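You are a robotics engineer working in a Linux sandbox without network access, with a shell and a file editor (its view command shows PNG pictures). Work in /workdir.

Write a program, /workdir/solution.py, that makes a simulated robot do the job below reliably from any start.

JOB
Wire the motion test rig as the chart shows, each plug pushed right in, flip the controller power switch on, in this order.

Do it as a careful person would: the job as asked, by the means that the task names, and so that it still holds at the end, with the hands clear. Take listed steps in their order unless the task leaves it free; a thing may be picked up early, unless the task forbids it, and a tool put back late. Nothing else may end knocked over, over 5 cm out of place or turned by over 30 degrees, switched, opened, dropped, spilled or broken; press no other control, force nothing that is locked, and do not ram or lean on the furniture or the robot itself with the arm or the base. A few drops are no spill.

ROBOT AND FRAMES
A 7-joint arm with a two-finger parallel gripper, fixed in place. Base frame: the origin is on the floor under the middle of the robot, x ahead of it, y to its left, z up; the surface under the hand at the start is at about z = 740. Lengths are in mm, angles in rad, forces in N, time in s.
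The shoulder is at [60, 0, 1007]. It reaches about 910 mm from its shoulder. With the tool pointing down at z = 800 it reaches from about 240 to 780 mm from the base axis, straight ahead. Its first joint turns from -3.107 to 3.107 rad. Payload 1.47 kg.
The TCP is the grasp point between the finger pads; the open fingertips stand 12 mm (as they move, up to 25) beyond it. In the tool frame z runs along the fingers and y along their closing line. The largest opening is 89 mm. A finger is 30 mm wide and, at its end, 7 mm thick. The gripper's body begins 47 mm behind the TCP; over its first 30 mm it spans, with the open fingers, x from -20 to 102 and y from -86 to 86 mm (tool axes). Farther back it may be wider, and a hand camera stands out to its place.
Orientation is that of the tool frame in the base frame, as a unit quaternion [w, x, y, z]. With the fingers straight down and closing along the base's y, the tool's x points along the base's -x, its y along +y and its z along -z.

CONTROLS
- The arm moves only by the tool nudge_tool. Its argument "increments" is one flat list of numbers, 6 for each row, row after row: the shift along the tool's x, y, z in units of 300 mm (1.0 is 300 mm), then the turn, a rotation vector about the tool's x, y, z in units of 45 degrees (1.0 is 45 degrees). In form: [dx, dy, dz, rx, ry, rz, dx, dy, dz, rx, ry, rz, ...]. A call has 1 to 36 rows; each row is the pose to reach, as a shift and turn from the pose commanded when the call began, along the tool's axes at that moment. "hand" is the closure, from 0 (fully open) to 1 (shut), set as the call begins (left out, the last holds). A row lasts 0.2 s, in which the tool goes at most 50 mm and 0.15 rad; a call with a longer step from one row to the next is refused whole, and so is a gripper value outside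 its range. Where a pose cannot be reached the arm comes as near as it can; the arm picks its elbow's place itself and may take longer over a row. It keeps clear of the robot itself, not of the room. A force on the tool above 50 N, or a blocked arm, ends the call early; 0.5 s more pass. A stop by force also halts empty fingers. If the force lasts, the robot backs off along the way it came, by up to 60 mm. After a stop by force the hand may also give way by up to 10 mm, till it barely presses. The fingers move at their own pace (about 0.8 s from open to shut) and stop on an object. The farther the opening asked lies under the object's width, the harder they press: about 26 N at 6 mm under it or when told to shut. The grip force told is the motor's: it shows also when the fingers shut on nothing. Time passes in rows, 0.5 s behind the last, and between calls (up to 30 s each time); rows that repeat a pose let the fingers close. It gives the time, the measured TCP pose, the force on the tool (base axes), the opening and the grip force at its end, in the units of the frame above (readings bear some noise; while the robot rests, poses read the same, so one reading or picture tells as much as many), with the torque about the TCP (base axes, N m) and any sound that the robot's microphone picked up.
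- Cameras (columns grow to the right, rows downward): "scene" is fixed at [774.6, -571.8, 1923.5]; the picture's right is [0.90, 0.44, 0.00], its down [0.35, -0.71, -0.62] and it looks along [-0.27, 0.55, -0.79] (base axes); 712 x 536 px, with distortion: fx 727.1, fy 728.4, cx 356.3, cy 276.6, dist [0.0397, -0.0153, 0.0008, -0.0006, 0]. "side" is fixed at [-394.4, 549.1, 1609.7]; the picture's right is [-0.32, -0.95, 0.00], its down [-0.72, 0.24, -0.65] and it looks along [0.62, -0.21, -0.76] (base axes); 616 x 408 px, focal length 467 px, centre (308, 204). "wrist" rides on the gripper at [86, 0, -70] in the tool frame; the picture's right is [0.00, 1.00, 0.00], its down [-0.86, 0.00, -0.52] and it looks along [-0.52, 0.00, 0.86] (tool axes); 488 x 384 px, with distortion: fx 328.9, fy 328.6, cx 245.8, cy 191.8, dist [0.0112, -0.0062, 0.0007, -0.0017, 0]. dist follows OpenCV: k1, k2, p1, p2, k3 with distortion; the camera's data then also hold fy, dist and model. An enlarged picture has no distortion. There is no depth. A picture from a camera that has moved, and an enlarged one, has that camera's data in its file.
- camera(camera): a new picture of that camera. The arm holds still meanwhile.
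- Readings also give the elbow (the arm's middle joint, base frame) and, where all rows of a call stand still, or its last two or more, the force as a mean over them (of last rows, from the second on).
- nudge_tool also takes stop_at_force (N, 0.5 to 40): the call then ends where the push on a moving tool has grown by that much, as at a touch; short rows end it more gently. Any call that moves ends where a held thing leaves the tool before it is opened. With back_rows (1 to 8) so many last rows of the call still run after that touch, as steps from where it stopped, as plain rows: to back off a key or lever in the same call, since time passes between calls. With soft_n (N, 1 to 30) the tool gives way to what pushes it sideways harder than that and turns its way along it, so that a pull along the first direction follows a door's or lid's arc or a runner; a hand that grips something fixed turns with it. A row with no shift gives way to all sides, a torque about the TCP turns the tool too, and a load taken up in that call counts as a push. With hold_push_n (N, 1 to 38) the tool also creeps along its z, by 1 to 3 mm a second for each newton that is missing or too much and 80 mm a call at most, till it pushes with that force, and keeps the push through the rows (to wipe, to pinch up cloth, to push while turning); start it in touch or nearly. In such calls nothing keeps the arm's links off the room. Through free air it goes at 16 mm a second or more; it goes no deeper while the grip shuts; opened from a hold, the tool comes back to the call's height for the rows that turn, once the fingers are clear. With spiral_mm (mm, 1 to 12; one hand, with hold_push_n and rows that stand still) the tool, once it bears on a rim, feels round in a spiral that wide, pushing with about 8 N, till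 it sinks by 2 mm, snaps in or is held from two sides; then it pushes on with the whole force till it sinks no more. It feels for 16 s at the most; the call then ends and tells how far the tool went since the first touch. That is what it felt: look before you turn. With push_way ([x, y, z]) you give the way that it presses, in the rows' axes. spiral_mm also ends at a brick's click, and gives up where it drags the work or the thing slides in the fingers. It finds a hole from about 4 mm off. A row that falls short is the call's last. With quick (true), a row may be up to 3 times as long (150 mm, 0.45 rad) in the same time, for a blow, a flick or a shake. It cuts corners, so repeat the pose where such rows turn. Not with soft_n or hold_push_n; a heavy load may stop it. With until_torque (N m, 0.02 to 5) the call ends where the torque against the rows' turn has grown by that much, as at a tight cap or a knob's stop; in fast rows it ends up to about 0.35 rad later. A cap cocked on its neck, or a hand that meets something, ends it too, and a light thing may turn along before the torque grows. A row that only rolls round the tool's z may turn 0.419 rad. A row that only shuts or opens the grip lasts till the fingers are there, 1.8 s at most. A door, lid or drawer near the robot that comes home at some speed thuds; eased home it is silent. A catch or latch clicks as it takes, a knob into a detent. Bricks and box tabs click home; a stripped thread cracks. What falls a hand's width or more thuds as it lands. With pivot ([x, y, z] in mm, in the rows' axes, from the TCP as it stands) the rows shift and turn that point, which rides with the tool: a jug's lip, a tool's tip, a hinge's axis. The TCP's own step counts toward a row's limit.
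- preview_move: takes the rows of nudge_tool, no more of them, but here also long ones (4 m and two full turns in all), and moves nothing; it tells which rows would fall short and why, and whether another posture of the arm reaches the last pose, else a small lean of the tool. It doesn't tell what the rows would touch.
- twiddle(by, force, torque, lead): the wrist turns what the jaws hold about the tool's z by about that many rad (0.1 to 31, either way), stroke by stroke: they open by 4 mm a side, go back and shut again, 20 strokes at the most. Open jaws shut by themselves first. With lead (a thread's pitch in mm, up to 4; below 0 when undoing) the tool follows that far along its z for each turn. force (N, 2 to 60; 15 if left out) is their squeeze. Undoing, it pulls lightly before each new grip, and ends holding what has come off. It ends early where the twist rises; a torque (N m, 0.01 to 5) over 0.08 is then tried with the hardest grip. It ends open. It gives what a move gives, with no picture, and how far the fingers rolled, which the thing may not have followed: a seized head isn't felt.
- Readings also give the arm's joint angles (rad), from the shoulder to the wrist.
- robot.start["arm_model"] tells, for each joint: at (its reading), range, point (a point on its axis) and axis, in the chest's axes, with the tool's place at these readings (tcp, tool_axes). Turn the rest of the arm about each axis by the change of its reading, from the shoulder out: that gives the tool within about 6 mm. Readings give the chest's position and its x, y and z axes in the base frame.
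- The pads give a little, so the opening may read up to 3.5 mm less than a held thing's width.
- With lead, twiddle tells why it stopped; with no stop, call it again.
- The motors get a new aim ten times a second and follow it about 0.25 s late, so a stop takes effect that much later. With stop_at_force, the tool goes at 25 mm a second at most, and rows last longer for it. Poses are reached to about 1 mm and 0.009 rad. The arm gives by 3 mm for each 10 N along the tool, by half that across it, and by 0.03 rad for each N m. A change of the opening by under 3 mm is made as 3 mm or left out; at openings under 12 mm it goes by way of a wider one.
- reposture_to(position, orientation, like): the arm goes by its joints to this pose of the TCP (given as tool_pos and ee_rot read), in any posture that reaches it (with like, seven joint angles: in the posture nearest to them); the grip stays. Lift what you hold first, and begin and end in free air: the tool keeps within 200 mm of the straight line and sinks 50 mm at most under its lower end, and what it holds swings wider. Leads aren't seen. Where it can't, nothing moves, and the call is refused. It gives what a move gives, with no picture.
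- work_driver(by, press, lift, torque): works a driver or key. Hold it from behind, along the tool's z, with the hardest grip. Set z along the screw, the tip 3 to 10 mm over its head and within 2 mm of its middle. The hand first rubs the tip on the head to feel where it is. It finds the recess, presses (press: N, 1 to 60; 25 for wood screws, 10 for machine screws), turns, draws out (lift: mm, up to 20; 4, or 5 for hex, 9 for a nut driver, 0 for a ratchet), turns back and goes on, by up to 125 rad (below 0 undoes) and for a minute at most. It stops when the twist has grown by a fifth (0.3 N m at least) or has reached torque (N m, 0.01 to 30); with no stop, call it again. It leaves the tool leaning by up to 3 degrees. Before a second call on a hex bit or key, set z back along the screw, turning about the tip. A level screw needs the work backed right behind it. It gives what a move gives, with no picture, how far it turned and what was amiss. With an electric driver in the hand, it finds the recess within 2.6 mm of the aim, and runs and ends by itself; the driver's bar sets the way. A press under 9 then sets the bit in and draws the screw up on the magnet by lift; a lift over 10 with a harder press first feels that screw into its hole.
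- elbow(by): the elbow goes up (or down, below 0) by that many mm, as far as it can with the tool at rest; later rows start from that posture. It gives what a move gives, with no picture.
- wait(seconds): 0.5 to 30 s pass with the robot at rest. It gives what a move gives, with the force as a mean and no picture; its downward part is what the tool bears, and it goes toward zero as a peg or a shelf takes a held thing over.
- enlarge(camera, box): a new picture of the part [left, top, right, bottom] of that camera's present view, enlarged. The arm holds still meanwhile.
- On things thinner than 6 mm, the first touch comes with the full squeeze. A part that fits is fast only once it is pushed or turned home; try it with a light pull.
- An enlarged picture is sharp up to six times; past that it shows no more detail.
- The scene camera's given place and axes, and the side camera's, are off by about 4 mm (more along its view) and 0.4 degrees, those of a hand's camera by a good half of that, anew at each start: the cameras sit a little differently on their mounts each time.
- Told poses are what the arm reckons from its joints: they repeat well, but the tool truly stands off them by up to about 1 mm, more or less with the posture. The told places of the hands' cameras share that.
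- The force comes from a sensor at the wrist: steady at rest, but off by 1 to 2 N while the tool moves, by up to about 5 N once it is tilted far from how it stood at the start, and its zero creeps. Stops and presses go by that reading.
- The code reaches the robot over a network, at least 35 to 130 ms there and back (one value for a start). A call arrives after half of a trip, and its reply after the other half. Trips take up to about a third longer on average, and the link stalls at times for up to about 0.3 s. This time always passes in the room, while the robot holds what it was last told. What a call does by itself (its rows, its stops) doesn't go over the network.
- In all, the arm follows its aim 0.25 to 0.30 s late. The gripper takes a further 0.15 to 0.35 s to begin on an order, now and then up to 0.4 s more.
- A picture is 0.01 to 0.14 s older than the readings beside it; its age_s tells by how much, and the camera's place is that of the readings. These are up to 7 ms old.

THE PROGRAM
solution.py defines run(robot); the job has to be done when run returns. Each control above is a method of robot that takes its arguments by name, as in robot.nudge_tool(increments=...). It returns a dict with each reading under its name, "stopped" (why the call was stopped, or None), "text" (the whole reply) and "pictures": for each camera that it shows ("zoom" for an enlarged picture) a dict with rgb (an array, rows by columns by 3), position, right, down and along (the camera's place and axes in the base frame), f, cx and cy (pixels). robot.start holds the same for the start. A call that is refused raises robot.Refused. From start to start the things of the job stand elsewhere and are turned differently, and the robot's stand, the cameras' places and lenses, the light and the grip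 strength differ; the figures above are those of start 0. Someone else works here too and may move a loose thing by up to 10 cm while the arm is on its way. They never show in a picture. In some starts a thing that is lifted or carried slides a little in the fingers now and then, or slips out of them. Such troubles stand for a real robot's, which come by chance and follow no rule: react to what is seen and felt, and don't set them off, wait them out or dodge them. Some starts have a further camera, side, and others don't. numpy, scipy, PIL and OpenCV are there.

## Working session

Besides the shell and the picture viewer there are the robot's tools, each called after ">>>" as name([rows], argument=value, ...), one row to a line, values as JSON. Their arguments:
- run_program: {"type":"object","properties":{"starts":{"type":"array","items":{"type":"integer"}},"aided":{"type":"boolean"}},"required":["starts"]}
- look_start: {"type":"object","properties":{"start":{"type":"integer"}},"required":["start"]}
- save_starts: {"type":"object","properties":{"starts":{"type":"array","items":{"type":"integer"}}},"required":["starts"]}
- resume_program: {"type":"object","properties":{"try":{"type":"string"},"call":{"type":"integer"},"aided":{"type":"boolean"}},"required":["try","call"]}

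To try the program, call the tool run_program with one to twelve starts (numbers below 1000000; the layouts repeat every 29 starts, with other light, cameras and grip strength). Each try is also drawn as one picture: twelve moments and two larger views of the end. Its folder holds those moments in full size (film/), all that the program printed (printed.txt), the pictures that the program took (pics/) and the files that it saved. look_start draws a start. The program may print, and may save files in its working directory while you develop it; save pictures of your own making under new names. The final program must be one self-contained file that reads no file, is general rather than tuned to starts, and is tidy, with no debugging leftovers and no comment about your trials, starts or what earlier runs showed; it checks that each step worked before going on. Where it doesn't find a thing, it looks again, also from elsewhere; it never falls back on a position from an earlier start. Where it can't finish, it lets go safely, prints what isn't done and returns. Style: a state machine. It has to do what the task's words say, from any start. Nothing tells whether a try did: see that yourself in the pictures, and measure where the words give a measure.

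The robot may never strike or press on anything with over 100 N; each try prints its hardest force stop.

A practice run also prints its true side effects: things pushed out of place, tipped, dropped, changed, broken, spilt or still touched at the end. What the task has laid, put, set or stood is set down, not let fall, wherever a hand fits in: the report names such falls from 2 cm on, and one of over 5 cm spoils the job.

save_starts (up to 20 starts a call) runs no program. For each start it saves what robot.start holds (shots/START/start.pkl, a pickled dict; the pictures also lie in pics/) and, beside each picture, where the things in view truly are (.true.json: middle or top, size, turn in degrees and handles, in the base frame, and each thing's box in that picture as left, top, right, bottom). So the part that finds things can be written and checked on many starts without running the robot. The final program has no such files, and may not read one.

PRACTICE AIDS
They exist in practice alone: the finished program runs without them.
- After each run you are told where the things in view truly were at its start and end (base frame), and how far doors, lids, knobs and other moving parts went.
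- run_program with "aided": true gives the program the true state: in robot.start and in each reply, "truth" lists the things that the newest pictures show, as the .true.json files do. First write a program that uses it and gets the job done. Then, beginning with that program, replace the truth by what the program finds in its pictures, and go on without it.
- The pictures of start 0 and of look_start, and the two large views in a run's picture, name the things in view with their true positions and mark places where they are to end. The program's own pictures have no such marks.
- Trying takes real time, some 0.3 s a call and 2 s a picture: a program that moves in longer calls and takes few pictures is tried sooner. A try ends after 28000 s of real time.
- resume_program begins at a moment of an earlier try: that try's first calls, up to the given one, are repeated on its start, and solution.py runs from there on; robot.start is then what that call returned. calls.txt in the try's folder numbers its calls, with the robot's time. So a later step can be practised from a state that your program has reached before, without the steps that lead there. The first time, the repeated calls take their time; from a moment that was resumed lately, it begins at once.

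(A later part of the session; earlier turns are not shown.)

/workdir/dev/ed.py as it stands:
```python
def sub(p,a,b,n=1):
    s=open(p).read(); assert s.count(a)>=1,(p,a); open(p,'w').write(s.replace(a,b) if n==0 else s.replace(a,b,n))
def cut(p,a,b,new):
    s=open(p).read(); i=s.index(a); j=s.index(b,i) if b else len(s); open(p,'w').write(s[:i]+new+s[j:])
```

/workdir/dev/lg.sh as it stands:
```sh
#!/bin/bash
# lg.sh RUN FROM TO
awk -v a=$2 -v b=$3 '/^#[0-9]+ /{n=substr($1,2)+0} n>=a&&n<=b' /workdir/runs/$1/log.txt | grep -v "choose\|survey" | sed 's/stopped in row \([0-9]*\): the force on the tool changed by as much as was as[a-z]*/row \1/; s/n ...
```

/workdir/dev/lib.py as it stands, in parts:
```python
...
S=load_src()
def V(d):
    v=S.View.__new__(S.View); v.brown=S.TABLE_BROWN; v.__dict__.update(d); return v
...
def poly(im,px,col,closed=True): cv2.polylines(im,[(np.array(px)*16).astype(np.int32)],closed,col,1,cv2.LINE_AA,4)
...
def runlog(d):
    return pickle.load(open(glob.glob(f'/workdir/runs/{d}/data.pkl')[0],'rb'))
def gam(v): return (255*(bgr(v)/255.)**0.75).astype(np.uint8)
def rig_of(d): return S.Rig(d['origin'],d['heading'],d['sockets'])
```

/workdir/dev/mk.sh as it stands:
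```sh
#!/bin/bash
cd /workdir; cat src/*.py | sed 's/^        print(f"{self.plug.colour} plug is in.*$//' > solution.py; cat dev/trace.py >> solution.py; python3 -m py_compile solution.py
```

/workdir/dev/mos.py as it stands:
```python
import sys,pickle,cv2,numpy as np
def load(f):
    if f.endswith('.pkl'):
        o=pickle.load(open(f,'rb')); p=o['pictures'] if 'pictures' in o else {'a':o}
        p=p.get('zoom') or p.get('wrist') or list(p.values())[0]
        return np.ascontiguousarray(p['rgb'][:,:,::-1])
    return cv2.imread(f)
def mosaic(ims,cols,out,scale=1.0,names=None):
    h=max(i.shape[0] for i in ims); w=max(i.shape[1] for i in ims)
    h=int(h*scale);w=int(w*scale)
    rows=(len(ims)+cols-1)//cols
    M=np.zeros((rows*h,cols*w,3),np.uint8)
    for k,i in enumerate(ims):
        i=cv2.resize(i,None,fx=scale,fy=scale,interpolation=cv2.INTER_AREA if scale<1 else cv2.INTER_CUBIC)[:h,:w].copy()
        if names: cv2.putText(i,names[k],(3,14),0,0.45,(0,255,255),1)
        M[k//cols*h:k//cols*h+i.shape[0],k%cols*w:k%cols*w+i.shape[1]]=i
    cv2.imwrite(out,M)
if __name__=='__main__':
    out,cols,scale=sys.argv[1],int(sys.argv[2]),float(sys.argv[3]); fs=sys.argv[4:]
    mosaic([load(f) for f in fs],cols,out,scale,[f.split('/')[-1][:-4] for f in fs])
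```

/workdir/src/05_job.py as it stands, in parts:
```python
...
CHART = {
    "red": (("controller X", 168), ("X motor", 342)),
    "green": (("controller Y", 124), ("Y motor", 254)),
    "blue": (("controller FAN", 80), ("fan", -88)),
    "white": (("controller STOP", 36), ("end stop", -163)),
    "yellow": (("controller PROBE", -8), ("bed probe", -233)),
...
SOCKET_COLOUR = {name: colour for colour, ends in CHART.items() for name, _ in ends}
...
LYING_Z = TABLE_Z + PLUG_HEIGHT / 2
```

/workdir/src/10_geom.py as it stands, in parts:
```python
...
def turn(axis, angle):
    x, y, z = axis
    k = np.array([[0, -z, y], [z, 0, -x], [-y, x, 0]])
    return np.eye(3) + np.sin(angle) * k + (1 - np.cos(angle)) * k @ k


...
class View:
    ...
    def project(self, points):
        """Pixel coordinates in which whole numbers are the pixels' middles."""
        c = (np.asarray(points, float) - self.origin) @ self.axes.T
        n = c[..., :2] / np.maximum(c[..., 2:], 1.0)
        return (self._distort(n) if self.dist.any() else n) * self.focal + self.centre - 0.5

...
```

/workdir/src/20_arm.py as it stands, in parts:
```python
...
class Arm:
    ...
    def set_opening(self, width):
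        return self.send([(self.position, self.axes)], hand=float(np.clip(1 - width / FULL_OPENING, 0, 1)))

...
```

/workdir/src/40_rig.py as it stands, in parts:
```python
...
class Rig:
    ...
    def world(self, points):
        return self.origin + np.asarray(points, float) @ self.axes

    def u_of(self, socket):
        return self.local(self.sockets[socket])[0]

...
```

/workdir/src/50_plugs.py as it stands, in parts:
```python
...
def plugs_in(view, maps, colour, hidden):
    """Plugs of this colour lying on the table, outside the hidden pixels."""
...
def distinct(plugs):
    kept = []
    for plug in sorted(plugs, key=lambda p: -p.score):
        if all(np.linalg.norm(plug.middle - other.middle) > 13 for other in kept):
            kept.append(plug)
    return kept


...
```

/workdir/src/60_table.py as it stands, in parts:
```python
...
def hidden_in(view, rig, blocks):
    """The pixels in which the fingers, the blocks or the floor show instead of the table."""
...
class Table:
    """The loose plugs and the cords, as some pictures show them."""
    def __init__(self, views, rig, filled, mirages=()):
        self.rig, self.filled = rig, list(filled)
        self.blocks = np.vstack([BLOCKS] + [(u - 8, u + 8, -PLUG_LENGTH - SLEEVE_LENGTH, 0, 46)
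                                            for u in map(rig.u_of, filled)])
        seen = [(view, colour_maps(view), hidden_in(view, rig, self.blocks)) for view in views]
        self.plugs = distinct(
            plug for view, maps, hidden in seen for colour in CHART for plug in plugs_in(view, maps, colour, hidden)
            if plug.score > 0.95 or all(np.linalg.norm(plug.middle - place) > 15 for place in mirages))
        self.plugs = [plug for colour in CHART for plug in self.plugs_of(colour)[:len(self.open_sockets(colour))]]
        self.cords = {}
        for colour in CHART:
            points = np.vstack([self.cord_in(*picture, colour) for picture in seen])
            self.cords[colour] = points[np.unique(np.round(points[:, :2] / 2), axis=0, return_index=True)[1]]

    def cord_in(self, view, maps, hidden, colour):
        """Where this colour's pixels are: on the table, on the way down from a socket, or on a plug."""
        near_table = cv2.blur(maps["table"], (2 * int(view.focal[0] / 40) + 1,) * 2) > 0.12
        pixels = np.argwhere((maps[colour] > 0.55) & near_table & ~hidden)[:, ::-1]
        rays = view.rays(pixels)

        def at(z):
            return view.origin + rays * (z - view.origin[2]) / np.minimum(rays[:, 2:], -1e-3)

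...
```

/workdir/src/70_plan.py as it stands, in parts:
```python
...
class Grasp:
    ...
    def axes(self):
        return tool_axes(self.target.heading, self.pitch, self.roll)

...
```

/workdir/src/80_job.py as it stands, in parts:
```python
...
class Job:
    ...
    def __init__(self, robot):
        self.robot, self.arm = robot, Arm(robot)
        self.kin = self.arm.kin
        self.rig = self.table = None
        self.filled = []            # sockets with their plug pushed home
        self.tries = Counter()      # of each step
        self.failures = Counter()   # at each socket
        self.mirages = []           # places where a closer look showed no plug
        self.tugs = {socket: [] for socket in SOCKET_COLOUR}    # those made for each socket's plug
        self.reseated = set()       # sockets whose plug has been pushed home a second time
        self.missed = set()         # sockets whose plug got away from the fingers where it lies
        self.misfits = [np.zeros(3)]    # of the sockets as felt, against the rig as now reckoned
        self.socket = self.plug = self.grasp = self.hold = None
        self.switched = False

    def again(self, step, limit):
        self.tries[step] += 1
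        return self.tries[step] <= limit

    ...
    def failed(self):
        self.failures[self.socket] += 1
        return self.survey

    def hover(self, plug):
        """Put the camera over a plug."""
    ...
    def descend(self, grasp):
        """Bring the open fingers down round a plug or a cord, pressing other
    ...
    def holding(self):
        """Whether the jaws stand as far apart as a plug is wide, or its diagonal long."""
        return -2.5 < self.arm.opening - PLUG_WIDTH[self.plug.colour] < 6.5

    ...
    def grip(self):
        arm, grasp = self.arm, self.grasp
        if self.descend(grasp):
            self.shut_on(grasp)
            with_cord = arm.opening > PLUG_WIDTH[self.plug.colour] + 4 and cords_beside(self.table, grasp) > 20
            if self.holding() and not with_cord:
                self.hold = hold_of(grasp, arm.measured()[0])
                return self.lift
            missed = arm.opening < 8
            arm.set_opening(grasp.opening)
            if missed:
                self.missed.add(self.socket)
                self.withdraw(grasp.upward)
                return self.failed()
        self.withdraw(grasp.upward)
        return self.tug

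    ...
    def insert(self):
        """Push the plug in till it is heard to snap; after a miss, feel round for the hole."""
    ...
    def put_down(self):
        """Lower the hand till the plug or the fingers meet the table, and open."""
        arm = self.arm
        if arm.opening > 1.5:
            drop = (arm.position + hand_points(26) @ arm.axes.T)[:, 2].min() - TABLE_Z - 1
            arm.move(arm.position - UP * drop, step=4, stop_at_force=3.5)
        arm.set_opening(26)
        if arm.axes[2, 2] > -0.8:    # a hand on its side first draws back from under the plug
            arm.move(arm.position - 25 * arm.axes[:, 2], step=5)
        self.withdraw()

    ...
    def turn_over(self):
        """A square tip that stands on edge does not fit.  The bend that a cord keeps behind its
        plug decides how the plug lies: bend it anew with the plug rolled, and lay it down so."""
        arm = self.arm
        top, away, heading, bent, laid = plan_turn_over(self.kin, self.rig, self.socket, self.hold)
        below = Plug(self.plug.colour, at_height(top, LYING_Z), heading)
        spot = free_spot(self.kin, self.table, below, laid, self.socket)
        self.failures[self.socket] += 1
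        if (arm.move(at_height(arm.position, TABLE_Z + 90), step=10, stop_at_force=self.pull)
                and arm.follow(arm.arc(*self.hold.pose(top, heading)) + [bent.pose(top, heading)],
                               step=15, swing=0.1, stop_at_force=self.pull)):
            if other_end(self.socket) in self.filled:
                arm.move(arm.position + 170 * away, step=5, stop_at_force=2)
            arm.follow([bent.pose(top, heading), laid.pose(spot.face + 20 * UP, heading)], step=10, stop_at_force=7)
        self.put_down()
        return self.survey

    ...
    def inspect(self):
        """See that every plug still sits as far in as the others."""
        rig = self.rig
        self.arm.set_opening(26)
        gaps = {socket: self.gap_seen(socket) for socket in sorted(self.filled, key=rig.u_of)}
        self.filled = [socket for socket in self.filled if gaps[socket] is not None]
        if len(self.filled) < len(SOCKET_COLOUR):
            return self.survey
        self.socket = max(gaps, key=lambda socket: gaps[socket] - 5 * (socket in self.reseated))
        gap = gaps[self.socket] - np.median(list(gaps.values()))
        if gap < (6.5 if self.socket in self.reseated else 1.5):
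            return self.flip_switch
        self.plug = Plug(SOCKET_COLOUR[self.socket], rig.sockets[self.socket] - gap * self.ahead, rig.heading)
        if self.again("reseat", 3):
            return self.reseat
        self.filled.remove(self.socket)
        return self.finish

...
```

```bash
cd /workdir && W=190 dev/lg.sh 053_start294 583 720
```

```text
#583 1134s aim ('red', 'controller X', 1.29)
     table #586 r(449,-178,-53|1.09)
#586 1141s grip {'p': 0.0, 'r': 0.0, 'o': 26, 's': 5, 'l': (1.8), 'c': 0.0}
#592 1154s lift 20.5
#593 1155s carry 
#595 1170s check_hold ([0.7, 0.4, 0.5], 20.5)
     held #596 [20.3, 0.0, 19.5] d [4.0, -0.3, -1.7] roll -0.64 pitch 0.0 d 0.023 q 0.71 w 20.5
#596 1170s lay_aside 
     #605   heard: thud F [0.0, 0.0, -0.8] z 1099.9 w 88.8
     table #611 r(221,-188,-4|1.35)
#611 1201s aim ('red', 'controller X', 1.35)
     table #613 r(222,-190,-5|0.86)
#613 1206s grip {'p': 0.0, 'r': 0.0, 'o': 26, 's': 5, 'l': (1.8), 'c': 0.0}
#621 1221s lift 20.5
#622 1222s carry 
#624 1230s check_hold ([1.0, 0.3, 0.2], 20.5)
     held #625 [20.6, 0.0, 20.0] d [1.7, -0.4, -1.3] roll -0.65 pitch 0.0 d 0.038 q 0.73 w 20.5
#625 1230s lay_aside 
     #633   heard: thud F [-0.9, -0.2, -0.6] z 904.6 w 88.8
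     table #640 r(202,-153,11|1.34)
#640 1260s aim ('red', 'controller X', 1.34)
     table #642 r(204,-156,15|0.97)
#642 1265s grip {'p': 0.0, 'r': -0.0, 'o': 26, 's': 5, 'l': (1.8), 'c': 0.0}
#650 1279s lift 20.5
#651 1280s carry 
#653 1286s check_hold ([1.0, 0.3, 0.2], 20.5)
     held #654 [20.3, -0.0, 20.2] d [3.3, -0.6, -2.7] roll -0.65 pitch 0.0 d -0.02 q 0.69 w 20.5
#654 1286s lay_aside 
     #663   heard: thud F [-0.4, -0.3, -0.2] z 1100.8 w 88.4
     table #669 r(241,-174,11|1.35)
#669 1318s aim ('red', 'controller X', 1.35)
     table #671 r(240,-176,14|1.07)
#671 1322s grip {'p': 0.0, 'r': -0.0, 'o': 26, 's': 5, 'l': (1.8), 'c': 0.0}
#676 1334s lift 20.5
#677 1336s carry 
#679 1343s check_hold ([1.1, 0.3, 0.0], 20.5)
     held #680 [20.4, -0.0, 20.4] d [2.8, -0.7, -2.0] roll -0.64 pitch 0.0 d 0.013 q 0.69 w 20.5
#680 1343s lay_aside 
     #688   heard: thud F [-0.6, -0.3, -0.6] z 904.8 w 88.8
     table #696 r(179,-148,4|1.36)
#696 1375s aim ('red', 'controller X', 1.36)
     table #698 r(182,-151,5|1.10)
#698 1379s grip {'p': 0.0, 'r': -0.0, 'o': 26, 's': 5, 'l': (1.8), 'c': 0.0}
#706 1393s lift 20.1
#707 1395s carry 
#709 1400s check_hold ([1.1, 0.3, 0.1], 20.1)
     held #710 [19.9, 0.0, 19.7] d [2.9, -0.3, -1.5] roll -0.61 pitch 0.0 d 0.021 q 0.73 w 20.1
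#710 1400s lay_aside 
     table #725 r(177,-183,-11|1.37)
```

```bash
cd /workdir && grep -n "y(-22[0-9],-[0-9]*," runs/053_start259/log.txt | head -5 | cut -c1-260; grep -n "pop" runs/0[2-5]*/log.txt | cut -c1-140; cat dev/lib.py; cat dev/res.py
```

```text
142:     table #293 b(0,-156,-63|1.26) y(-226,-42,-8|0.80)
160:     table #327 y(-226,-42,-9|0.84)
173:     table #351 y(-220,-115,-8|1.25)
runs/021_start31/log.txt:48:     #427   heard: pop F [-0.3, 0.1, -0.3] z 790.1 w 14.1
runs/053_start259/log.txt:168:     #337   heard: pop F [0.7, 0.1, 0.2] z 772.8 w 2.4
import glob,pickle,sys,os
sys.path.insert(0,'/workdir/dev')
from mos import mosaic
import cv2,numpy as np
def load_src():
    g={'__name__':'sol'}
    import types
    m=types.ModuleType('sol'); sys.modules['sol']=m
    for f in sorted(glob.glob('/workdir/src/*.py')): exec(compile(open(f).read(),f,'exec'),m.__dict__)
    return m
S=load_src()
def V(d):
    v=S.View.__new__(S.View); v.brown=S.TABLE_BROWN; v.__dict__.update(d); return v
def data(f):
    D=pickle.load(open(f,'rb')); return {k:(V(v) if isinstance(v,dict) and 'rgb' in v else v) for k,v in D.items()}
def bgr(v): return np.ascontiguousarray(v.rgb[:,:,::-1])
def truth_rig(T):
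    sw=[t for t in T if 'switch' in t['name']][0]; ax=S.unit(sw['axis']); return S.Rig(S.at_height(sw['pivot'],0),np.arctan2(ax[1],ax[0])-np.pi/2)
def mounted(f):
    D=data(f); m=S.fit_mount([D[k] for k in D if k[:2] in('sv','pl')])
    for v in D.values():
        if isinstance(v,S.View): R=v.tool[1]; v.origin=v.origin+R@m[:3]; v.axes=v.axes@S.Rotation.from_rotvec(R@m[3:]).as_matrix().T
    return D
def poly(im,px,col,closed=True): cv2.polylines(im,[(np.array(px)*16).astype(np.int32)],closed,col,1,cv2.LINE_AA,4)
def dots(im,px,col):
    for p in px: cv2.circle(im,tuple((p*16).astype(int)),10,col,-1,cv2.LINE_AA,4)
COL={'red':(60,60,255),'green':(60,200,60),'blue':(255,120,40),'white':(255,255,255),'yellow':(0,220,240)}
def draw_table(T,k=1.3):
    im=np.full((int(460*k),int(1250*k),3),50,np.uint8); rig=T.rig
    px=lambda P:(np.array([680,110])-np.asarray(P)[...,:2])*k
    for b in T.blocks: poly(im,px([(b[0],b[2]),(b[1],b[2]),(b[1],b[3]),(b[0],b[3])]),(150,150,150))
    for c,P in T.cords.items():
        for p in px(rig.local(P)).astype(int): cv2.circle(im,tuple(p),1,tuple(int(.7*x) for x in COL[c]),-1)
    for p in T.plugs:
        poly(im,px(rig.local(p.face+np.array([(0,8,0),(14,0,0),(0,-8,0),(-24,-8,0),(-24,8,0)])@S.turn(S.UP,p.heading).T)),COL[p.colour])
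        for s in T.trace(p): dots(im,px(rig.local([s.face])),(255,0,255))
    return im
def runlog(d):
    return pickle.load(open(glob.glob(f'/workdir/runs/{d}/data.pkl')[0],'rb'))
def gam(v): return (255*(bgr(v)/255.)**0.75).astype(np.uint8)
def rig_of(d): return S.Rig(d['origin'],d['heading'],d['sockets'])
# usage: res.py RUN:CALL ... [experiment.py] -> solution.py that resumes at survey tables' calls
import sys; sys.path.insert(0,'/workdir/dev')
from lib import *; import subprocess,base64
states=[]
for a in sys.argv[1:]:
    if ':' not in a: continue
    run,call=a.split(':'); call=int(call); L=runlog(run); TT=[e for e in L if e[0]=='table']
    e=[e for e in TT if e[1]<=call][-1]; v=V(e[2][0])
    s=int(run.split('start')[1]); st=pickle.load(open(f'/workdir/shots/{s%29}/start.pkl','rb'))
    nom=S.View(st['pictures']['wrist']); P0,R0=S.pose_of(st); P,R=v.tool
    mount=np.r_[(v.origin-P)@R-(nom.origin-P0)@R0, S.rotvec((v.axes@R).T@(nom.axes@R0))]
    first=V(TT[0][2][0])
    w={k:x for k,x in st['pictures']['wrist'].items() if k!='rgb'}; w.update(f=first.focal[0],fy=first.focal[1],cx=first.centre[0],cy=first.centre[1],dist=first.dist.tolist())
    base={k:st[k] for k in('arm_model','chest position','chest axes','tool_pos','ee_rot')}
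    states.append((V(e[2][-1]).tool[0],base,w,tuple(first.size),e[3],e[4],mount,S.brown_in([V(x) for x in TT[0][2]],rig_of(e[3])),call))
    print(a,'filled',len(e[4]))
blob=base64.b64encode(pickle.dumps(states)).decode()
subprocess.run('/workdir/dev/mk.sh')
open('/workdir/solution.py','a').write(f'''
import base64
def _make(spy):
    now=spy.start; _,base,w,size,rig,filled,mount,brown,call=min(pickle.loads(base64.b64decode("{blob}")),key=lambda s:np.linalg.norm(s[0]-now['tool_pos']))
    w['rgb']=np.zeros((size[1],size[0],3),np.uint8); spy.start=dict(now,**base); spy.start['pictures']={{'wrist':w}}
    job=Job(spy); job.arm.reply=spy._r.wait(seconds=0.5); job.arm.resync(); job.arm.mount=mount; job.arm.brown=brown
    job.rig=Rig(rig['origin'],rig['heading'],rig['sockets']); job.filled=filled; _N[0]=call+1
    return job,_first(job)
def _first(job): return job.survey
'''+''.join(open(a).read() for a in sys.argv[1:] if ':' not in a))
```

```bash
cd /workdir/dev && python3 - <<'E'
from lib import *
L=runlog('053_start259')
ims=[]
for e in L:
    if e[0]=='table' and e[1] in (327,):
        vs=[V(x) for x in e[2]]; rig=rig_of(e[3])
        T=S.Table(vs,rig,e[4])
        for v in vs:
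            im=gam(v); h=S.hidden_in(v,rig,T.blocks); im[h]=(im[h]*0.6+np.array([60,0,60])).astype(np.uint8)
            for p in T.plugs: poly(im,v.project(p.face+np.array([(0,8,0),(14,0,0),(0,-8,0),(-24,-8,0),(-24,8,0)])@S.turn(S.UP,p.heading).T),(255,0,255))
            ims.append(im)
mosaic(ims,2,'/workdir/view/a.png',1.2)
E
```

```text
(no output)
```

View /workdir/view/a.png

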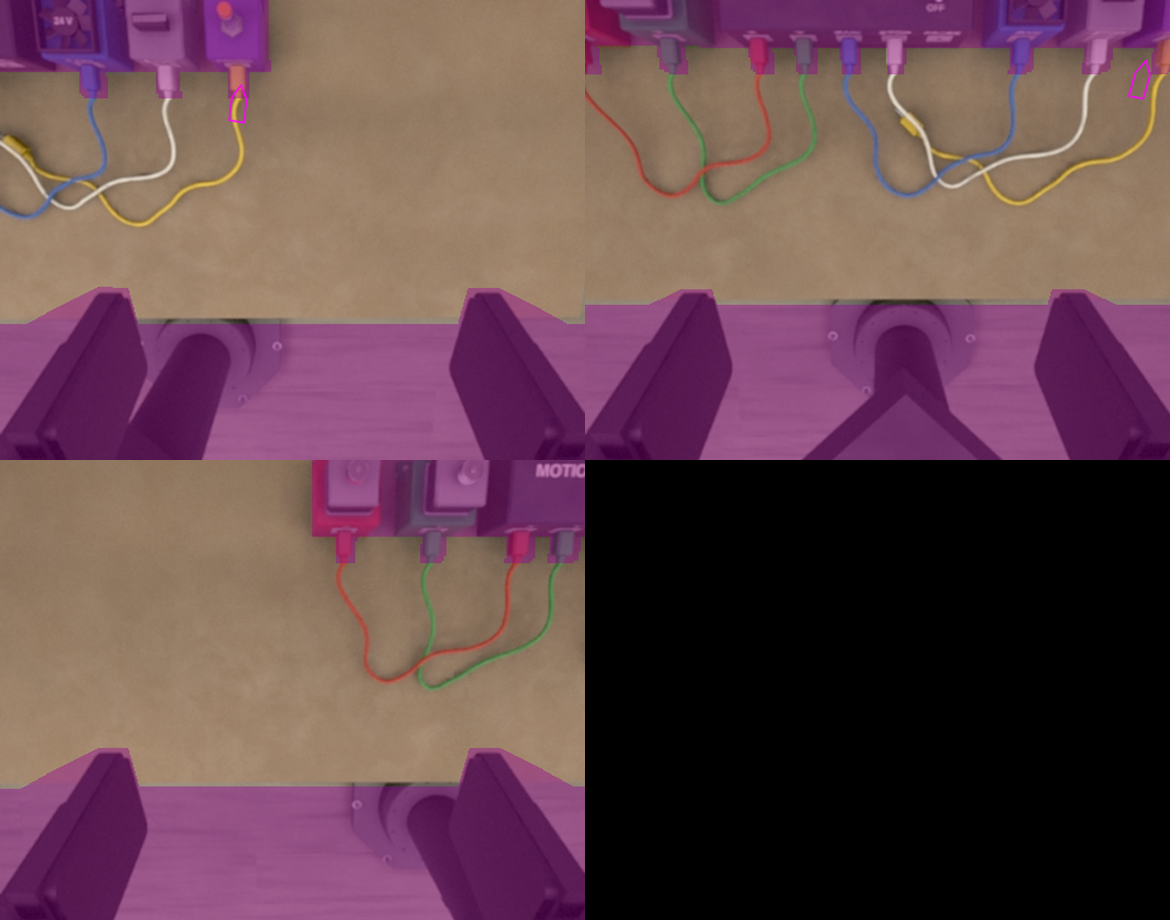

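```bash
cd /workdir && python3 - <<'E'
import sys; sys.path.insert(0,'dev')
from ed import *
sub('src/60_table.py','''        self.plugs = distinct(
            plug for view, maps, hidden in seen for colour in CHART for plug in plugs_in(view, maps, colour, hidden)
            if plug.score > 0.95 or all(np.linalg.norm(plug.middle - place) > 15 for place in mirages))
''','''        self.plugs = distinct(
            plug for view, maps, hidden in seen for colour in CHART for plug in plugs_in(view, maps, colour, hidden)
            if plug.score > 0.95 or not self.doubtful(plug, mirages))
''')
sub('src/60_table.py','''    def cord_in(self, view''','''    def doubtful(self, plug, mirages):
        """Whether this lies where a closer look showed no plug, or where its lead's sleeve looms from a socket."""
        sleeves = [self.rig.world([self.rig.u_of(name), -45, LYING_Z])
                   for name, _ in CHART[plug.colour] if name in self.filled]
        return any(np.linalg.norm(plug.middle - place) < reach
                   for places, reach in ((mirages, 15), (sleeves, 32)) for place in places)

    def cord_in(self, view''')
sub('src/80_job.py','''        self.failures[self.socket] += 1
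        return self.lay_aside

    def push_home''','''        if abs(self.hold.roll) > 0.4:
            return self.turn_over
        self.failures[self.socket] += 1
        return self.lay_aside

    def push_home''')
sub('src/80_job.py','''        if arm.axes[2, 2] > -0.8:    # a hand on its side first draws back from under the plug''','''        if abs(arm.axes[2, 1]) > 0.3:    # a rolled hand first draws back from under the plug''')
sub('src/80_job.py','''A square tip that stands on edge does not fit.''','''A square tip that stands on edge or askew does not fit.''')
E
W=200 dev/lg.sh 053_start252 0 2000 | grep -n -B12 -A22 "SHORT" | head -90
```

```text
1-#0 0s find_rig 
2-#0 0s measure_sockets 
3-     table #25 b(457,-37,92|1.31) b(92,-24,-86|1.28) g(485,-133,87|1.22) g(129,-176,-88|1.15) r(450,-223,110|1.31) r(104,-116,-74|1.30) w(-413,-135,-101|1.28) w(-55,-62,78|1.20) y(-385,-62,-84|1.29) y
4-#25 36s aim ('white', 'controller STOP', 1.2)
5-     table #28 w(-53,-63,78|1.22) y(-21,-106,96|1.39)
6-#28 43s grip {'p': 0.0, 'r': -0.0, 'o': 21, 's': 5, 'l': (1.8), 'c': 0.3}
7-#36 58s lift 13.9
8-#37 60s carry 
9-#39 67s check_hold ([3.1, -1.0, -1.9], 13.9)
10-     held #40 [20.5, -0.0, 19.7] d [-1.1, 0.1, 0.5] roll 0.0 pitch 0.0 d -0.015 q 0.67 w 13.9
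11-#40 67s insert 
12:     #41 SHORT : row 4 (row 4: joint 1 at its end (1 is at the shoulder); short by 4.0 mm and 0.0 rad)
13:     #42 SHORT : row 1 (row 1: joint 1 at its end (1 is at the shoulder); short by 14.0 mm and 0.017 rad)
14:     #43 SHORT : row 1 (row 1: joint 1 at its end (1 is at the shoulder); short by 13.0 mm and 0.017 rad)
15:     #44 SHORT : row 1 (row 1: joint 1 at its end (1 is at the shoulder); short by 12.0 mm and 0.0 rad)
16-#44 73s back_off 
17-#46 76s check_hold ([3.0, -1.4, -1.6], 13.9)
18-     held #47 [19.3, 0.1, 20.2] d [-0.6, -0.5, 0.3] roll -0.0 pitch 0.0 d -0.004 q 0.67 w 13.9
19-#47 76s insert 
20:     #48 SHORT : row 4 (row 4: joint 1 at its end (1 is at the shoulder); short by 4.0 mm and 0.0 rad)
21:     #49 SHORT : row 1 (row 1: joint 1 at its end (1 is at the shoulder); short by 14.0 mm and 0.0 rad)
22:     #50 SHORT : row 1 (row 1: joint 1 at its end (1 is at the shoulder); short by 14.0 mm and 0.0 rad)
23:     #51 SHORT : row 1 (row 1: joint 1 at its end (1 is at the shoulder); short by 13.0 mm and 0.0 rad)
24-#51 81s back_off 
25-#53 84s check_hold ([3.0, -1.4, -1.6], 13.9)
26-     held #54 [18.8, -0.4, 20.5] d [0.0, 0.2, 0.2] roll 0.0 pitch 0.0 d -0.008 q 0.7 w 13.9
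27-#54 84s insert 
28:     #55 SHORT : row 4 (row 4: joint 1 at its end (1 is at the shoulder); short by 7.0 mm and 0.0 rad)
29-#55 87s back_off 
30-#57 89s check_hold ([3.0, -1.4, -1.5], 13.9)
31-     held #58 [18.8, -0.2, 20.7] d [0.1, -0.0, -0.1] roll -0.0 pitch 0.0 d -0.009 q 0.69 w 13.9
32-#58 89s insert 
33:     #59 SHORT : row 4 (row 4: joint 1 at its end (1 is at the shoulder); short by 3.0 mm and 0.0 rad)
34:     #60 SHORT : row 1 (row 1: joint 1 at its end (1 is at the shoulder); short by 12.0 mm and 0.0 rad)
35:     #61 SHORT : row 1 (row 1: joint 1 at its end (1 is at the shoulder); short by 12.0 mm and 0.0 rad)
36:     #62 SHORT : row 1 (row 1: joint 1 at its end (1 is at the shoulder); short by 12.0 mm and 0.0 rad)
37-#62 95s back_off 
38-#64 97s lay_aside 
39-     table #81 b(92,-24,-89|1.34) b(457,-36,92|1.30) g(485,-133,87|1.23) g(129,-176,-88|1.15) r(450,-223,109|1.34) r(104,-116,-75|1.29) w(58,-99,44|1.29) w(-286,-124,-89|1.19) y(-24,-107,82|1.34) y(-3
40-#81 128s aim ('white', 'end stop', 1.19)
41-     table #83 w(-286,-126,-89|1.22)
42-#83 135s grip {'p': 0.0, 'r': 0.0, 'o': 26, 's': 5, 'l': (1.8), 'c': 0.0}
43-#89 148s lift 13.9
44-#90 149s carry 
45-#92 158s check_hold ([0.4, 0.6, 0.1], 13.9)
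46-     held #93 [19.7, 0.0, 19.3] d [-0.0, 0.1, 0.7] roll 0.0 pitch 0.0 d -0.003 q 0.63 w 13.9
47-#93 158s insert 
48-     #98 STOP row 10  F [2.3, -0.9, -0.7] z 797.2 w 13.9
49-     push 13 soft from 7.8 False face-socket [-1.9, -2.3, -0.3] F [-1.6, -12.2, 3.1] w 13.9 tilt [0.004, -0.0, -0.007]
50-     #100   heard: snap F [-25.6, -25.5, 2.2] z 797.4 w 13.9
51-     push 38 soft from 2.3 True face-socket [-2.2, 4.0, -2.2] F [0.1, -36.1, 2.2] w 13.9 tilt [0.084, 0.007, 0.0]
52-     push 2 soft from -4.0 False face-socket [-2.2, 3.9, -2.4] F [-2.5, -0.6, -6.7] w 13.9 tilt [0.056, 0.006, 0.0]
53-#101 174s release 
54-     table #115 b(93,-26,-89|1.33) b(458,-39,92|1.32) g(487,-135,86|1.23) g(129,-179,-88|1.16) r(451,-225,109|1.32) r(106,-118,-75|1.26) w(90,-91,43|1.20) y(12,-116,78|1.35) y(-346,-88,-92|1.26)
55-#115 194s aim ('yellow', 'bed probe', 1.26)
56-     table #117 y(-347,-91,-93|1.35)
57-#117 201s grip {'p': 0.12, 'r': 0.0, 'o': 26, 's': 5, 'l': (1.8), 'c': 0.2}
58-#125 218s lift 13.9
```

```bash
cd /workdir && grep -c SHORT runs/0{36,47,52,53}_*/log.txt | grep -v ":0"; grep -h "check_hold" runs/0{47,52,53}_*/log.txt | python3 -c "
import sys,re
import numpy as np
J=np.array([eval(l.split('check_hold')[1])[0] for l in sys.stdin]); print(len(J), (abs(J[:,2])>1.3).sum(), J[abs(J[:,2])>1.3])"
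```

```text
runs/036_start143/log.txt:1
runs/053_start252/log.txt:13
runs/053_start259/log.txt:1
450 8 [[-1.9 -0.4  2.4]
 [-2.  -0.3  2.5]
 [-2.  -0.3  2.5]
 [-1.2 -0.7  2.4]
 [ 3.1 -1.  -1.9]
 [ 3.  -1.4 -1.6]
 [ 3.  -1.4 -1.6]
 [ 3.  -1.4 -1.5]]
```

```bash
cd /workdir && grep -n "table #5[78]" runs/053_start294/log.txt | cut -c1-100; python3 dev/res.py 053_start294:583 053_start259:327; ls -la solution.py
```

```text
242:     table #583 r(446,-177,-55|1.29)
245:     table #586 r(449,-178,-53|1.09)
053_start294:583 filled 9
053_start259:327 filled 9
-rw-r--r-- 1 agent agent 99745 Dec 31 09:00 solution.py
```

>>> resume_program(try="053_start294", call=583)

```text
start 294: the program ran to its end; ended at 1532 s after 196 calls; force stops 0; side effects: none; picture: runs/054_start294/film.png
truly, at the start (base frame, mm): red lead middle [36.0, 542.0, 746.0]; red plug middle [-101.0, 667.0, 747.0], turned 51.0 degrees; red plug middle [186.0, 434.0, 747.0], turned -129.0 degrees; green lead middle [106.0, 491.0, 747.0]; green plug middle [-52.0, 587.0, 747.0], turned 59.0 degrees; green plug middle [266.0, 397.0, 747.0], turned -121.0 degrees; blue lead middle [118.0, 408.0, 743.0]; blue plug middle [7.0, 555.0, 747.0], turned 37.0 degrees; blue plug middle [228.0, 262.0, 747.0], turned -143.0 degrees; white lead middle [530.0, 142.0, 744.0]; white plug middle [370.0, 233.0, 747.0], turned 68.0 degrees; white plug middle [672.0, 23.0, 747.0], turned -136.0 degrees; yellow lead middle [451.0, 260.0, 743.0]; yellow plug middle [352.0, 415.0, 747.0], turned 36.0 degrees; yellow plug middle [551.0, 104.0, 747.0], turned -141.0 degrees; controller power switch middle [448.0, 405.0, 818.0], turned to -0.0 degrees (shut 0.0, open 50.0)
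truly, at the end (base frame, mm): red lead middle [170.0, 510.0, 764.0]; red plug middle [182.0, 623.0, 778.0], turned -45.0 degrees; red plug middle [305.0, 500.0, 778.0], turned 135.0 degrees; green lead middle [205.0, 467.0, 760.0]; green plug middle [244.0, 561.0, 778.0], turned -45.0 degrees; green plug middle [335.0, 469.0, 778.0], turned -46.0 degrees; blue lead middle [354.0, 320.0, 759.0]; blue plug middle [366.0, 437.0, 778.0], turned -45.0 degrees; blue plug middle [484.0, 318.0, 778.0], turned -45.0 degrees; white lead middle [408.0, 274.0, 759.0]; white plug middle [398.0, 407.0, 778.0], turned -45.0 degrees; white plug middle [539.0, 266.0, 778.0], turned -45.0 degrees; yellow lead middle [453.0, 238.0, 758.0]; yellow plug middle [429.0, 376.0, 778.0], turned -45.0 degrees; yellow plug middle [588.0, 217.0, 778.0], turned -45.0 degrees; controller power switch middle [456.0, 414.0, 818.0], turned to 50.0 degrees (shut 0.0, open 50.0)
truly, parts that move: controller power switch turns from 0 (shut) to 50 (open) degrees: -0 at the start, -0 to 50 on the way, 50 at the end
the controller is switched on
1532 {'survey': 6, 'turn_over': 3, 'insert': 2, 'lay_aside': 1} {'controller X': 4.25}
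```

```bash
cd /workdir && W=170 dev/lg.sh 054_start294 0 800 | grep -v "gap #"
```

```text
     table #594 r(446,-176,-55|1.29)
#594 1146s aim ('red', 'controller X', 1.29)
     table #597 r(449,-178,-53|1.10)
#597 1151s grip {'p': 0.0, 'r': 0.0, 'o': 26, 's': 5, 'l': (1.8), 'c': 0.0}
#605 1165s lift 20.5
#606 1167s carry 
#608 1182s check_hold ([0.8, 0.4, 0.4], 20.5)
     held #609 [20.0, 0.0, 20.2] d [3.7, -0.1, -1.4] roll -0.65 pitch 0.0 d 0.016 q 0.72 w 20.5
#609 1182s turn_over 
     #612 STOP row 24  F [-0.5, 1.9, -1.2] z 874.2 w 20.5
     table #629 r(156,-188,-6|1.31)
#629 1233s aim ('red', 'controller X', 1.31)
     table #631 r(158,-189,-7|1.36)
#631 1238s grip {'p': 0.0, 'r': 0.0, 'o': 26, 's': 5, 'l': (1.8), 'c': 0.0}
#637 1251s lift 13.9
#638 1252s turn_over 
     #641 STOP row 24  F [-0.5, 2.0, -1.4] z 876.9 w 13.9
     table #659 r(97,-179,-7|1.36)
#659 1301s aim ('red', 'controller X', 1.36)
     table #662 r(102,-182,-15|1.37)
#662 1306s grip {'p': 0.0, 'r': 0.0, 'o': 26, 's': 5, 'l': (1.8), 'c': 0.0}
#671 1321s lift 19.1
#672 1323s carry 
#674 1330s check_hold ([0.6, 0.4, 0.5], 19.1)
     held #675 [20.3, -0.0, 20.8] d [-1.3, -0.3, 2.1] roll -0.56 pitch 0.0 d 0.234 q 0.58 w 19.1
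#675 1330s turn_over 
     #678 STOP row 21  F [-0.3, 0.9, -1.1] z 878.0 w 13.9
     table #694 r(169,-198,2|1.36)
#694 1378s aim ('red', 'controller X', 1.36)
     table #696 r(170,-200,1|1.14)
#696 1383s grip {'p': 0.0, 'r': -0.0, 'o': 26, 's': 5, 'l': (1.8), 'c': 0.0}
#701 1394s lift 19.5
#702 1396s carry 
#704 1403s check_hold ([0.8, 0.3, 0.4], 19.5)
     held #705 [19.4, -0.0, 20.4] d [1.7, -1.1, 0.8] roll 0.5 pitch 0.0 d 0.033 q 0.55 w 19.5
#705 1403s insert 
     #708 STOP row 4  F [-1.0, -0.3, -0.4] z 794.7 w 19.5
     push 38 soft from 17.6 False face-socket [6.1, -7.4, -10.4] F [0.9, -31.9, -2.5] w 15.2 tilt [0.092, 0.495, 0.004]
     push 2 soft from 7.4 False face-socket [3.1, -7.8, -7.0] F [0.5, -4.3, -2.2] w 14.9 tilt [0.036, 0.5, 0.002]
#710 1415s back_off 
#712 1418s check_hold ([0.3, 0.4, 0.7], 14.9)
     held #713 [21.1, -1.1, 21.2] d [-1.7, 0.7, -9.4] roll -0.01 pitch 0.03 d -0.591 q 0.58 w 14.9
#713 1418s lay_aside 
     table #728 r(104,-177,-12|1.31)
#728 1448s aim ('red', 'controller X', 1.31)
     table #730 r(106,-176,-13|1.17)
#730 1452s grip {'p': 0.0, 'r': 0.0, 'o': 26, 's': 5, 'l': (1.8), 'c': 0.0}
#738 1466s lift 15.2
#739 1468s carry 
#741 1475s check_hold ([0.9, 0.3, 0.3], 15.2)
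     held #742 [20.0, 0.0, 19.8] d [-0.8, -0.3, -3.4] roll -0.02 pitch 0.0 d 0.002 q 0.76 w 15.2
#742 1475s insert 
     #745 STOP row 9  F [0.3, 1.6, -1.8] z 793.6 w 15.2
     #746   heard: snap F [-25.9, -28.1, 3.5] z 792.8 w 14.9
     push 38 soft from 9.0 True face-socket [-0.5, -1.2, -2.9] F [-1.5, -38.2, 3.5] w 14.9 tilt [0.072, -0.011, 0.001]
     push 2 soft from 1.2 False face-socket [-0.6, -1.3, -2.6] F [0.4, -3.7, -2.7] w 14.9 tilt [0.048, 0.0, -0.006]
#747 1487s release 
#750 1494s inspect 
#768 1507s flip_switch 
     #773   heard: click F [-1.2, -0.9, 0.4] z 841.0 w 43.9
     #775 STOP row 13  F [-1.6, -1.2, 0.4] z 841.3 w 43.9
#778 1529s finish 
```

>>> resume_program(try="053_start259", call=327)

```text
start 259: the program ran to its end; ended at 919 s after 168 calls; force stops 0; side effects: none; picture: runs/055_start259/film.png
truly, at the start (base frame, mm): red lead middle [66.0, 559.0, 743.0]; red plug middle [-50.0, 703.0, 747.0], turned 39.0 degrees; red plug middle [181.0, 415.0, 747.0], turned -141.0 degrees; green lead middle [229.0, 609.0, 743.0]; green plug middle [127.0, 764.0, 747.0], turned 33.0 degrees; green plug middle [331.0, 455.0, 747.0], turned -147.0 degrees; blue lead middle [157.0, 547.0, 743.0]; blue plug middle [19.0, 668.0, 747.0], turned 49.0 degrees; blue plug middle [294.0, 427.0, 747.0], turned -131.0 degrees; white lead middle [463.0, 209.0, 743.0]; white plug middle [360.0, 363.0, 747.0], turned 34.0 degrees; white plug middle [566.0, 54.0, 747.0], turned -146.0 degrees; yellow lead middle [563.0, 304.0, 743.0]; yellow plug middle [417.0, 418.0, 747.0], turned 52.0 degrees; yellow plug middle [709.0, 190.0, 747.0], turned -128.0 degrees; controller power switch middle [483.0, 511.0, 818.0], turned to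 -0.0 degrees (shut 0.0, open 50.0)
truly, at the end (base frame, mm): red lead middle [214.0, 603.0, 761.0]; red plug middle [217.0, 729.0, 778.0], turned -45.0 degrees; red plug middle [340.0, 606.0, 778.0], turned -45.0 degrees; green lead middle [254.0, 557.0, 758.0]; green plug middle [279.0, 667.0, 778.0], turned -45.0 degrees; green plug middle [371.0, 575.0, 778.0], turned -45.0 degrees; blue lead middle [395.0, 419.0, 761.0]; blue plug middle [401.0, 541.0, 778.0], turned -42.0 degrees; blue plug middle [520.0, 424.0, 778.0], turned -46.0 degrees; white lead middle [443.0, 381.0, 758.0]; white plug middle [434.0, 513.0, 778.0], turned -45.0 degrees; white plug middle [574.0, 372.0, 778.0], turned -45.0 degrees; yellow lead middle [482.0, 344.0, 763.0]; yellow plug middle [465.0, 482.0, 778.0], turned -45.0 degrees; yellow plug middle [624.0, 323.0, 778.0], turned -45.0 degrees; controller power switch middle [491.0, 520.0, 818.0], turned to 50.0 degrees (shut 0.0, open 50.0)
truly, parts that move: controller power switch turns from 0 (shut) to 50 (open) degrees: -0 at the start, -0 to 50 on the way, 50 at the end
the controller is switched on
918 {'survey': 6, 'tug': 2, 'lay_aside': 2, 'insert': 1} {'controller PROBE': 1.5}
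```

```bash
cd /workdir && dev/sum.sh 053_start259 055_start259; grep -n -A22 "'controller FAN'" runs/053_start259/log.txt | cut -c1-170 | head -60; ls runs/055_start259 runs/055_start259/film
```

```text
== 053_start259
#23 Y w14.7 10.2>2.9 ok | Y motor w15.2 10.2>4.8 ok | STOP w14.1 12.4>8 ok | end stop w14.1 9.8>5.8 ok | bed probe w14.1 8.6>2.7! F[-0.6,2.4]
#188 X motor w14.7 16.1>7.1 short ok | X w15.2 13.4>8.1 S3.4! F[0.7,-0.9]
#259 FAN w14.1 9.8>3.7! F[0.0,0.5]
#293 fan w14.1 8.6>4.6 S2.7! F[0.2,0.8]
#327 PROBE(0.84) #329:tug ([-227,-42],[-230,-89],0,by,[38,-92]) PT2.4
#349 PROBE w14.1 8.9>3.6! F[0.2,2.1]
#369 722s inspect None 2.75 2.75 3.0 3.25 3.25 3.0 3.5 3.0 3.25
#394 bed probe(0.7) #396:tug ([-62,-191],[-88,-172],72,by,[-92,-38]) PT2.9
#418 bed probe g(p0.12,o21,c0.7) w14.1 #429:let_go
#443 bed probe(0.79) g(o24,l6,c2.8) w14.1 #455:let_go
#469 bed probe g(o24,l6,c1.5) w14.4 #482:let_go
#496 bed probe g(p0.12,o21,c1) w14.1 #507:let_go
#523 bed probe g(o21,s11,l6,c2.4) w14.1 11.4>7.3 ok | 1033s inspect 1.5 3.0 3.75 3.5 3.5 4.5 3.5 4.0 3.5 3.5
#562 1045s flip_switch
#573 1067s finish
== 055_start259
#336 PROBE(0.66) #338:tug ([-163,-132],[-126,-161],0,by,[29,-69]) PT3.2
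#359 PROBE g(o21,s-7,l6,c6.2) w14.1 #368:lay_aside
#385 PROBE(0.97) g(o21,s-16,l6,c5.4) w14.1 #394:lay_aside
#411 PROBE(0.99) g(o24,l6,c2.8) DF #426:tug ([0,-164],[-37,-186],0,by,[-29,-69]) PT3.2
#449 PROBE w14.1 ok | 882s inspect 3.0 2.5 2.75 3.0 3.25 4.0 3.0 3.75 3.0 3.25
#483 893s flip_switch
#494 916s finish
127:#259 484s aim ('blue', 'controller FAN', 1.25)
128-     table #261 b(436,-198,93|1.26)
129-#261 490s grip {'p': 0.0, 'r': -0.0, 'o': 26, 's': 5, 'l': np.float64(1.8), 'c': 0.0}
130-#267 502s lift 14.1
131-#268 504s carry 
132-#270 521s check_hold ([1.5, 0.6, -0.5], 14.1)
133-     held #271 [19.7, -0.0, 20.4] d [1.8, -0.4, 1.2] roll -0.02 pitch 0.0 d -0.001 q 0.77 w 14.1
134-#271 521s insert 
135-     #275 STOP stopped in row 6: the force on the tool changed by as much as was aske  F [1.4, 2.4, -0.6] z 798.6 w 14.1
136-     #276   heard: snap F [-9.1, -9.3, 4.5] z 799.0 w 14.1
137-     push 13 soft from 9.8 True face-socket [0.1, -3.7, -1.0] F [-0.2, -13.0, 4.5] w 14.1 tilt [0.02, -0.002, 0.0]
138-     push 38 soft from 3.7 False face-socket [0.0, 0.5, -3.4] F [-1.8, -38.4, 3.5] w 14.1 tilt [0.085, 0.003, 0.003]
139-     push 2 soft from -0.5 False face-socket [-0.1, 0.5, -3.3] F [0.8, -2.3, -5.9] w 14.1 tilt [0.064, 0.007, 0.001]
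140-#278 535s release 
141-#281 543s survey 
142-     table #293 b(0,-156,-63|1.26) y(-226,-42,-8|0.80)
143-#293 557s choose 
144-#293 557s aim ('blue', 'fan', 1.26)
145-     table #295 b(0,-156,-63|1.26)
146-#295 561s grip {'p': 0.0, 'r': 0.0, 'o': 26, 's': 5, 'l': np.float64(1.8), 'c': 0.0}
147-#301 574s lift 14.1
148-#302 575s carry 
149-#304 583s check_hold ([1.1, 0.6, -0.4], 14.1)
runs/055_start259:
calls.txt
data.pkl
film
film.png
log.txt
pics
printed.txt
solution.py

runs/055_start259/film:
00_0s.png
01_38s.png
02_65s.png
03_104s.png
04_151s.png
05_216s.png
06_274s.png
07_397s.png
08_550s.png
09_720s.png
10_805s.png
11_919s.png
```

```bash
cd /workdir/dev && python3 - <<'E'
from lib import *
ims=[]
for r in ('053_start259','055_start259'):
  for e in runlog(r):
    if e[0]=='gap' and e[4] in('controller FAN','fan'):
        im=gam(V(e[2])); cv2.putText(im,f'{r} {e[1]} {e[4]}',(4,14),0,0.5,(0,255,255),1); ims.append(im)
mosaic(ims,3,'/workdir/view/a.png',0.8)
E
ls /workdir/runs/053_start259; cat /workdir/runs/055_start259/printed.txt
```

```text
calls.txt
data.pkl
film
film.png
log.txt
pics
printed.txt
solution.py
the controller is switched on
918 {'survey': 6, 'tug': 2, 'lay_aside': 2, 'insert': 1} {'controller PROBE': 1.5}
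```

View /workdir/view/a.png

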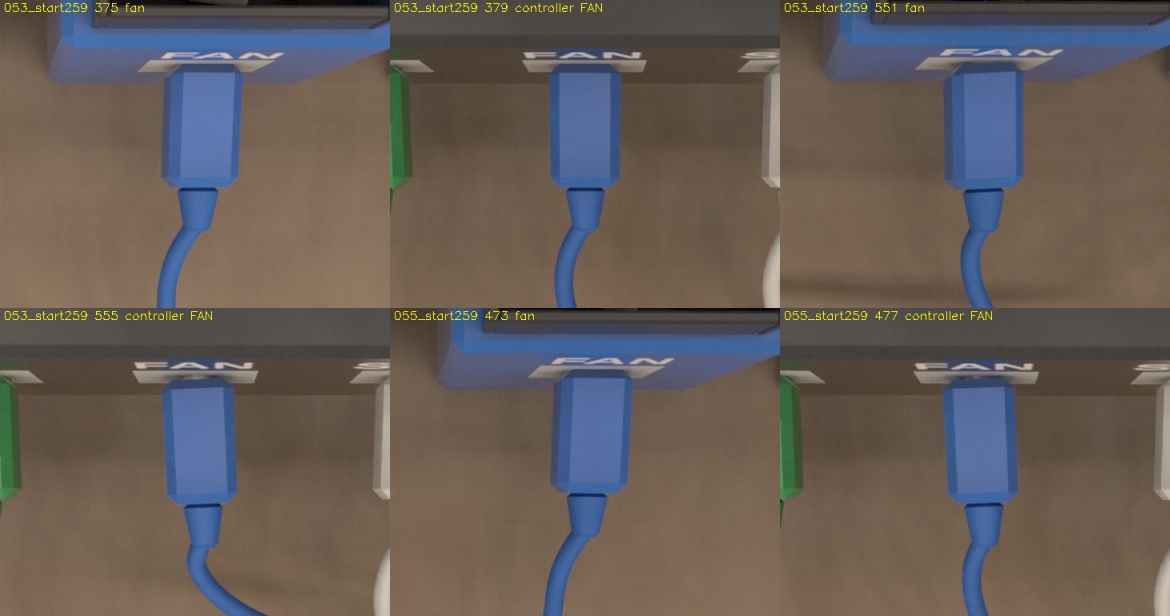

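```bash
cd /workdir && python3 - <<'E'
import glob,re,numpy as np
names=None; R=[]
for f in sorted(glob.glob('runs/0[3-5]*/log.txt')):
    cur=[]
    for l in open(f):
        m=re.match(r"\s+gap #(\d+) (.*) (\S+)$",l)
        if m: cur.append((m[2],m[3]))
        elif l.startswith('#'):
            if len(cur)==10 and all(c[1]!='None' for c in cur): R.append((f.split('/')[1],[float(c[1]) for c in cur])); names=[c[0] for c in cur]
            cur=[]
print(names)
G=np.array([r[1] for r in R]); D=G-np.median(G,1,keepdims=True)
print(len(G),'median by socket',np.median(D,0),'\nsd',D.std(0).round(2))
for r,d in zip(R,D):
    if d.max()>=0.7: print(r[0],np.median(r[1]),d)
E
```

```text
['bed probe', 'end stop', 'fan', 'controller PROBE', 'controller STOP', 'controller FAN', 'controller Y', 'controller X', 'Y motor', 'X motor']
49 median by socket [ 0.    -0.25   0.     0.125  0.     0.     0.     0.125  0.     0.25 ] 
sd [0.41 0.38 0.35 0.36 0.26 0.33 0.37 0.31 0.37 0.38]
036_start168 2.0 [ 0.25  0.    0.    0.75  0.25  0.25  0.   -0.25  0.    0.  ]
047_start147 3.75 [ 0.   -0.25 -0.25  1.5   0.    0.    0.    0.    0.    0.25]
047_start147 3.875 [-0.125 -0.625 -0.125  1.125 -0.375  0.125 -0.375  0.125  0.125  0.375]
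047_start179 2.75 [-0.25 -0.5   0.    0.25  0.   -0.25 -0.25  0.    0.    0.75]
047_start187 2.75 [-0.25 -0.5  -0.5  -0.25  0.    0.25  0.    0.25  0.25  0.75]
047_start198 3.25 [-0.25 -0.25 -0.5  -0.5   0.25  0.    0.25  0.    0.25  1.  ]
049_start178 0.75 [-0.25 -0.25 -0.25  0.25 -0.25  0.    0.25  0.    0.75  0.75]
052_start222 4.125 [-0.375 -0.625 -0.875  0.625 -0.125 -0.125  0.375  0.875  0.125  0.125]
052_start224 4.0 [ 0.25  0.   -0.25  0.25 -0.25 -0.25  0.   -0.25  0.25  0.75]
052_start265 3.75 [-0.5  -1.25 -0.75  0.25  0.    0.    1.    0.    0.5   0.25]
053_start247 3.125 [-0.375 -0.125  0.125 -0.625  0.375  0.125 -1.375  0.875 -0.875  1.375]
053_start259 3.5 [-2.   -0.5   0.25  0.    0.    1.    0.    0.5   0.    0.  ]
055_start259 3.0 [ 0.   -0.5  -0.25  0.    0.25  1.    0.    0.75  0.    0.25]
```

```bash
cd /workdir && python3 - <<'E'
import sys; sys.path.insert(0,'dev')
from ed import *
p='src/80_job.py'
sub(p,'''        self.reseated = set()       # sockets whose plug has been pushed home a second time
''','''        self.leeway = dict.fromkeys(SOCKET_COLOUR, 0.7)    # how far a plug may seem to stand out of its socket
''')
sub(p,'''gaps[socket] - 5 * (socket in self.reseated))''','''gaps[socket] - self.leeway[socket])''')
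sub(p,'''        if gap < (6.5 if self.socket in self.reseated else 1.5):''','''        if gap < self.leeway[self.socket]:''')
sub(p,'''self.again("reseat", 3)''','''self.again(("reseat", self.socket), 3)''')
sub(p,'''        if self.descend(grasp):
            arm.set_opening(0)
            if self.holding():
                self.push_home()
                self.reseated.add(self.socket)
''','''        self.leeway[self.socket] = 1.5
        if self.descend(grasp):
            arm.set_opening(0)
            if self.holding():
                self.push_home()
                self.leeway[self.socket] = 6.5
''')
E
python3 dev/res.py 053_start259:327
```

```text
053_start259:327 filled 9
```

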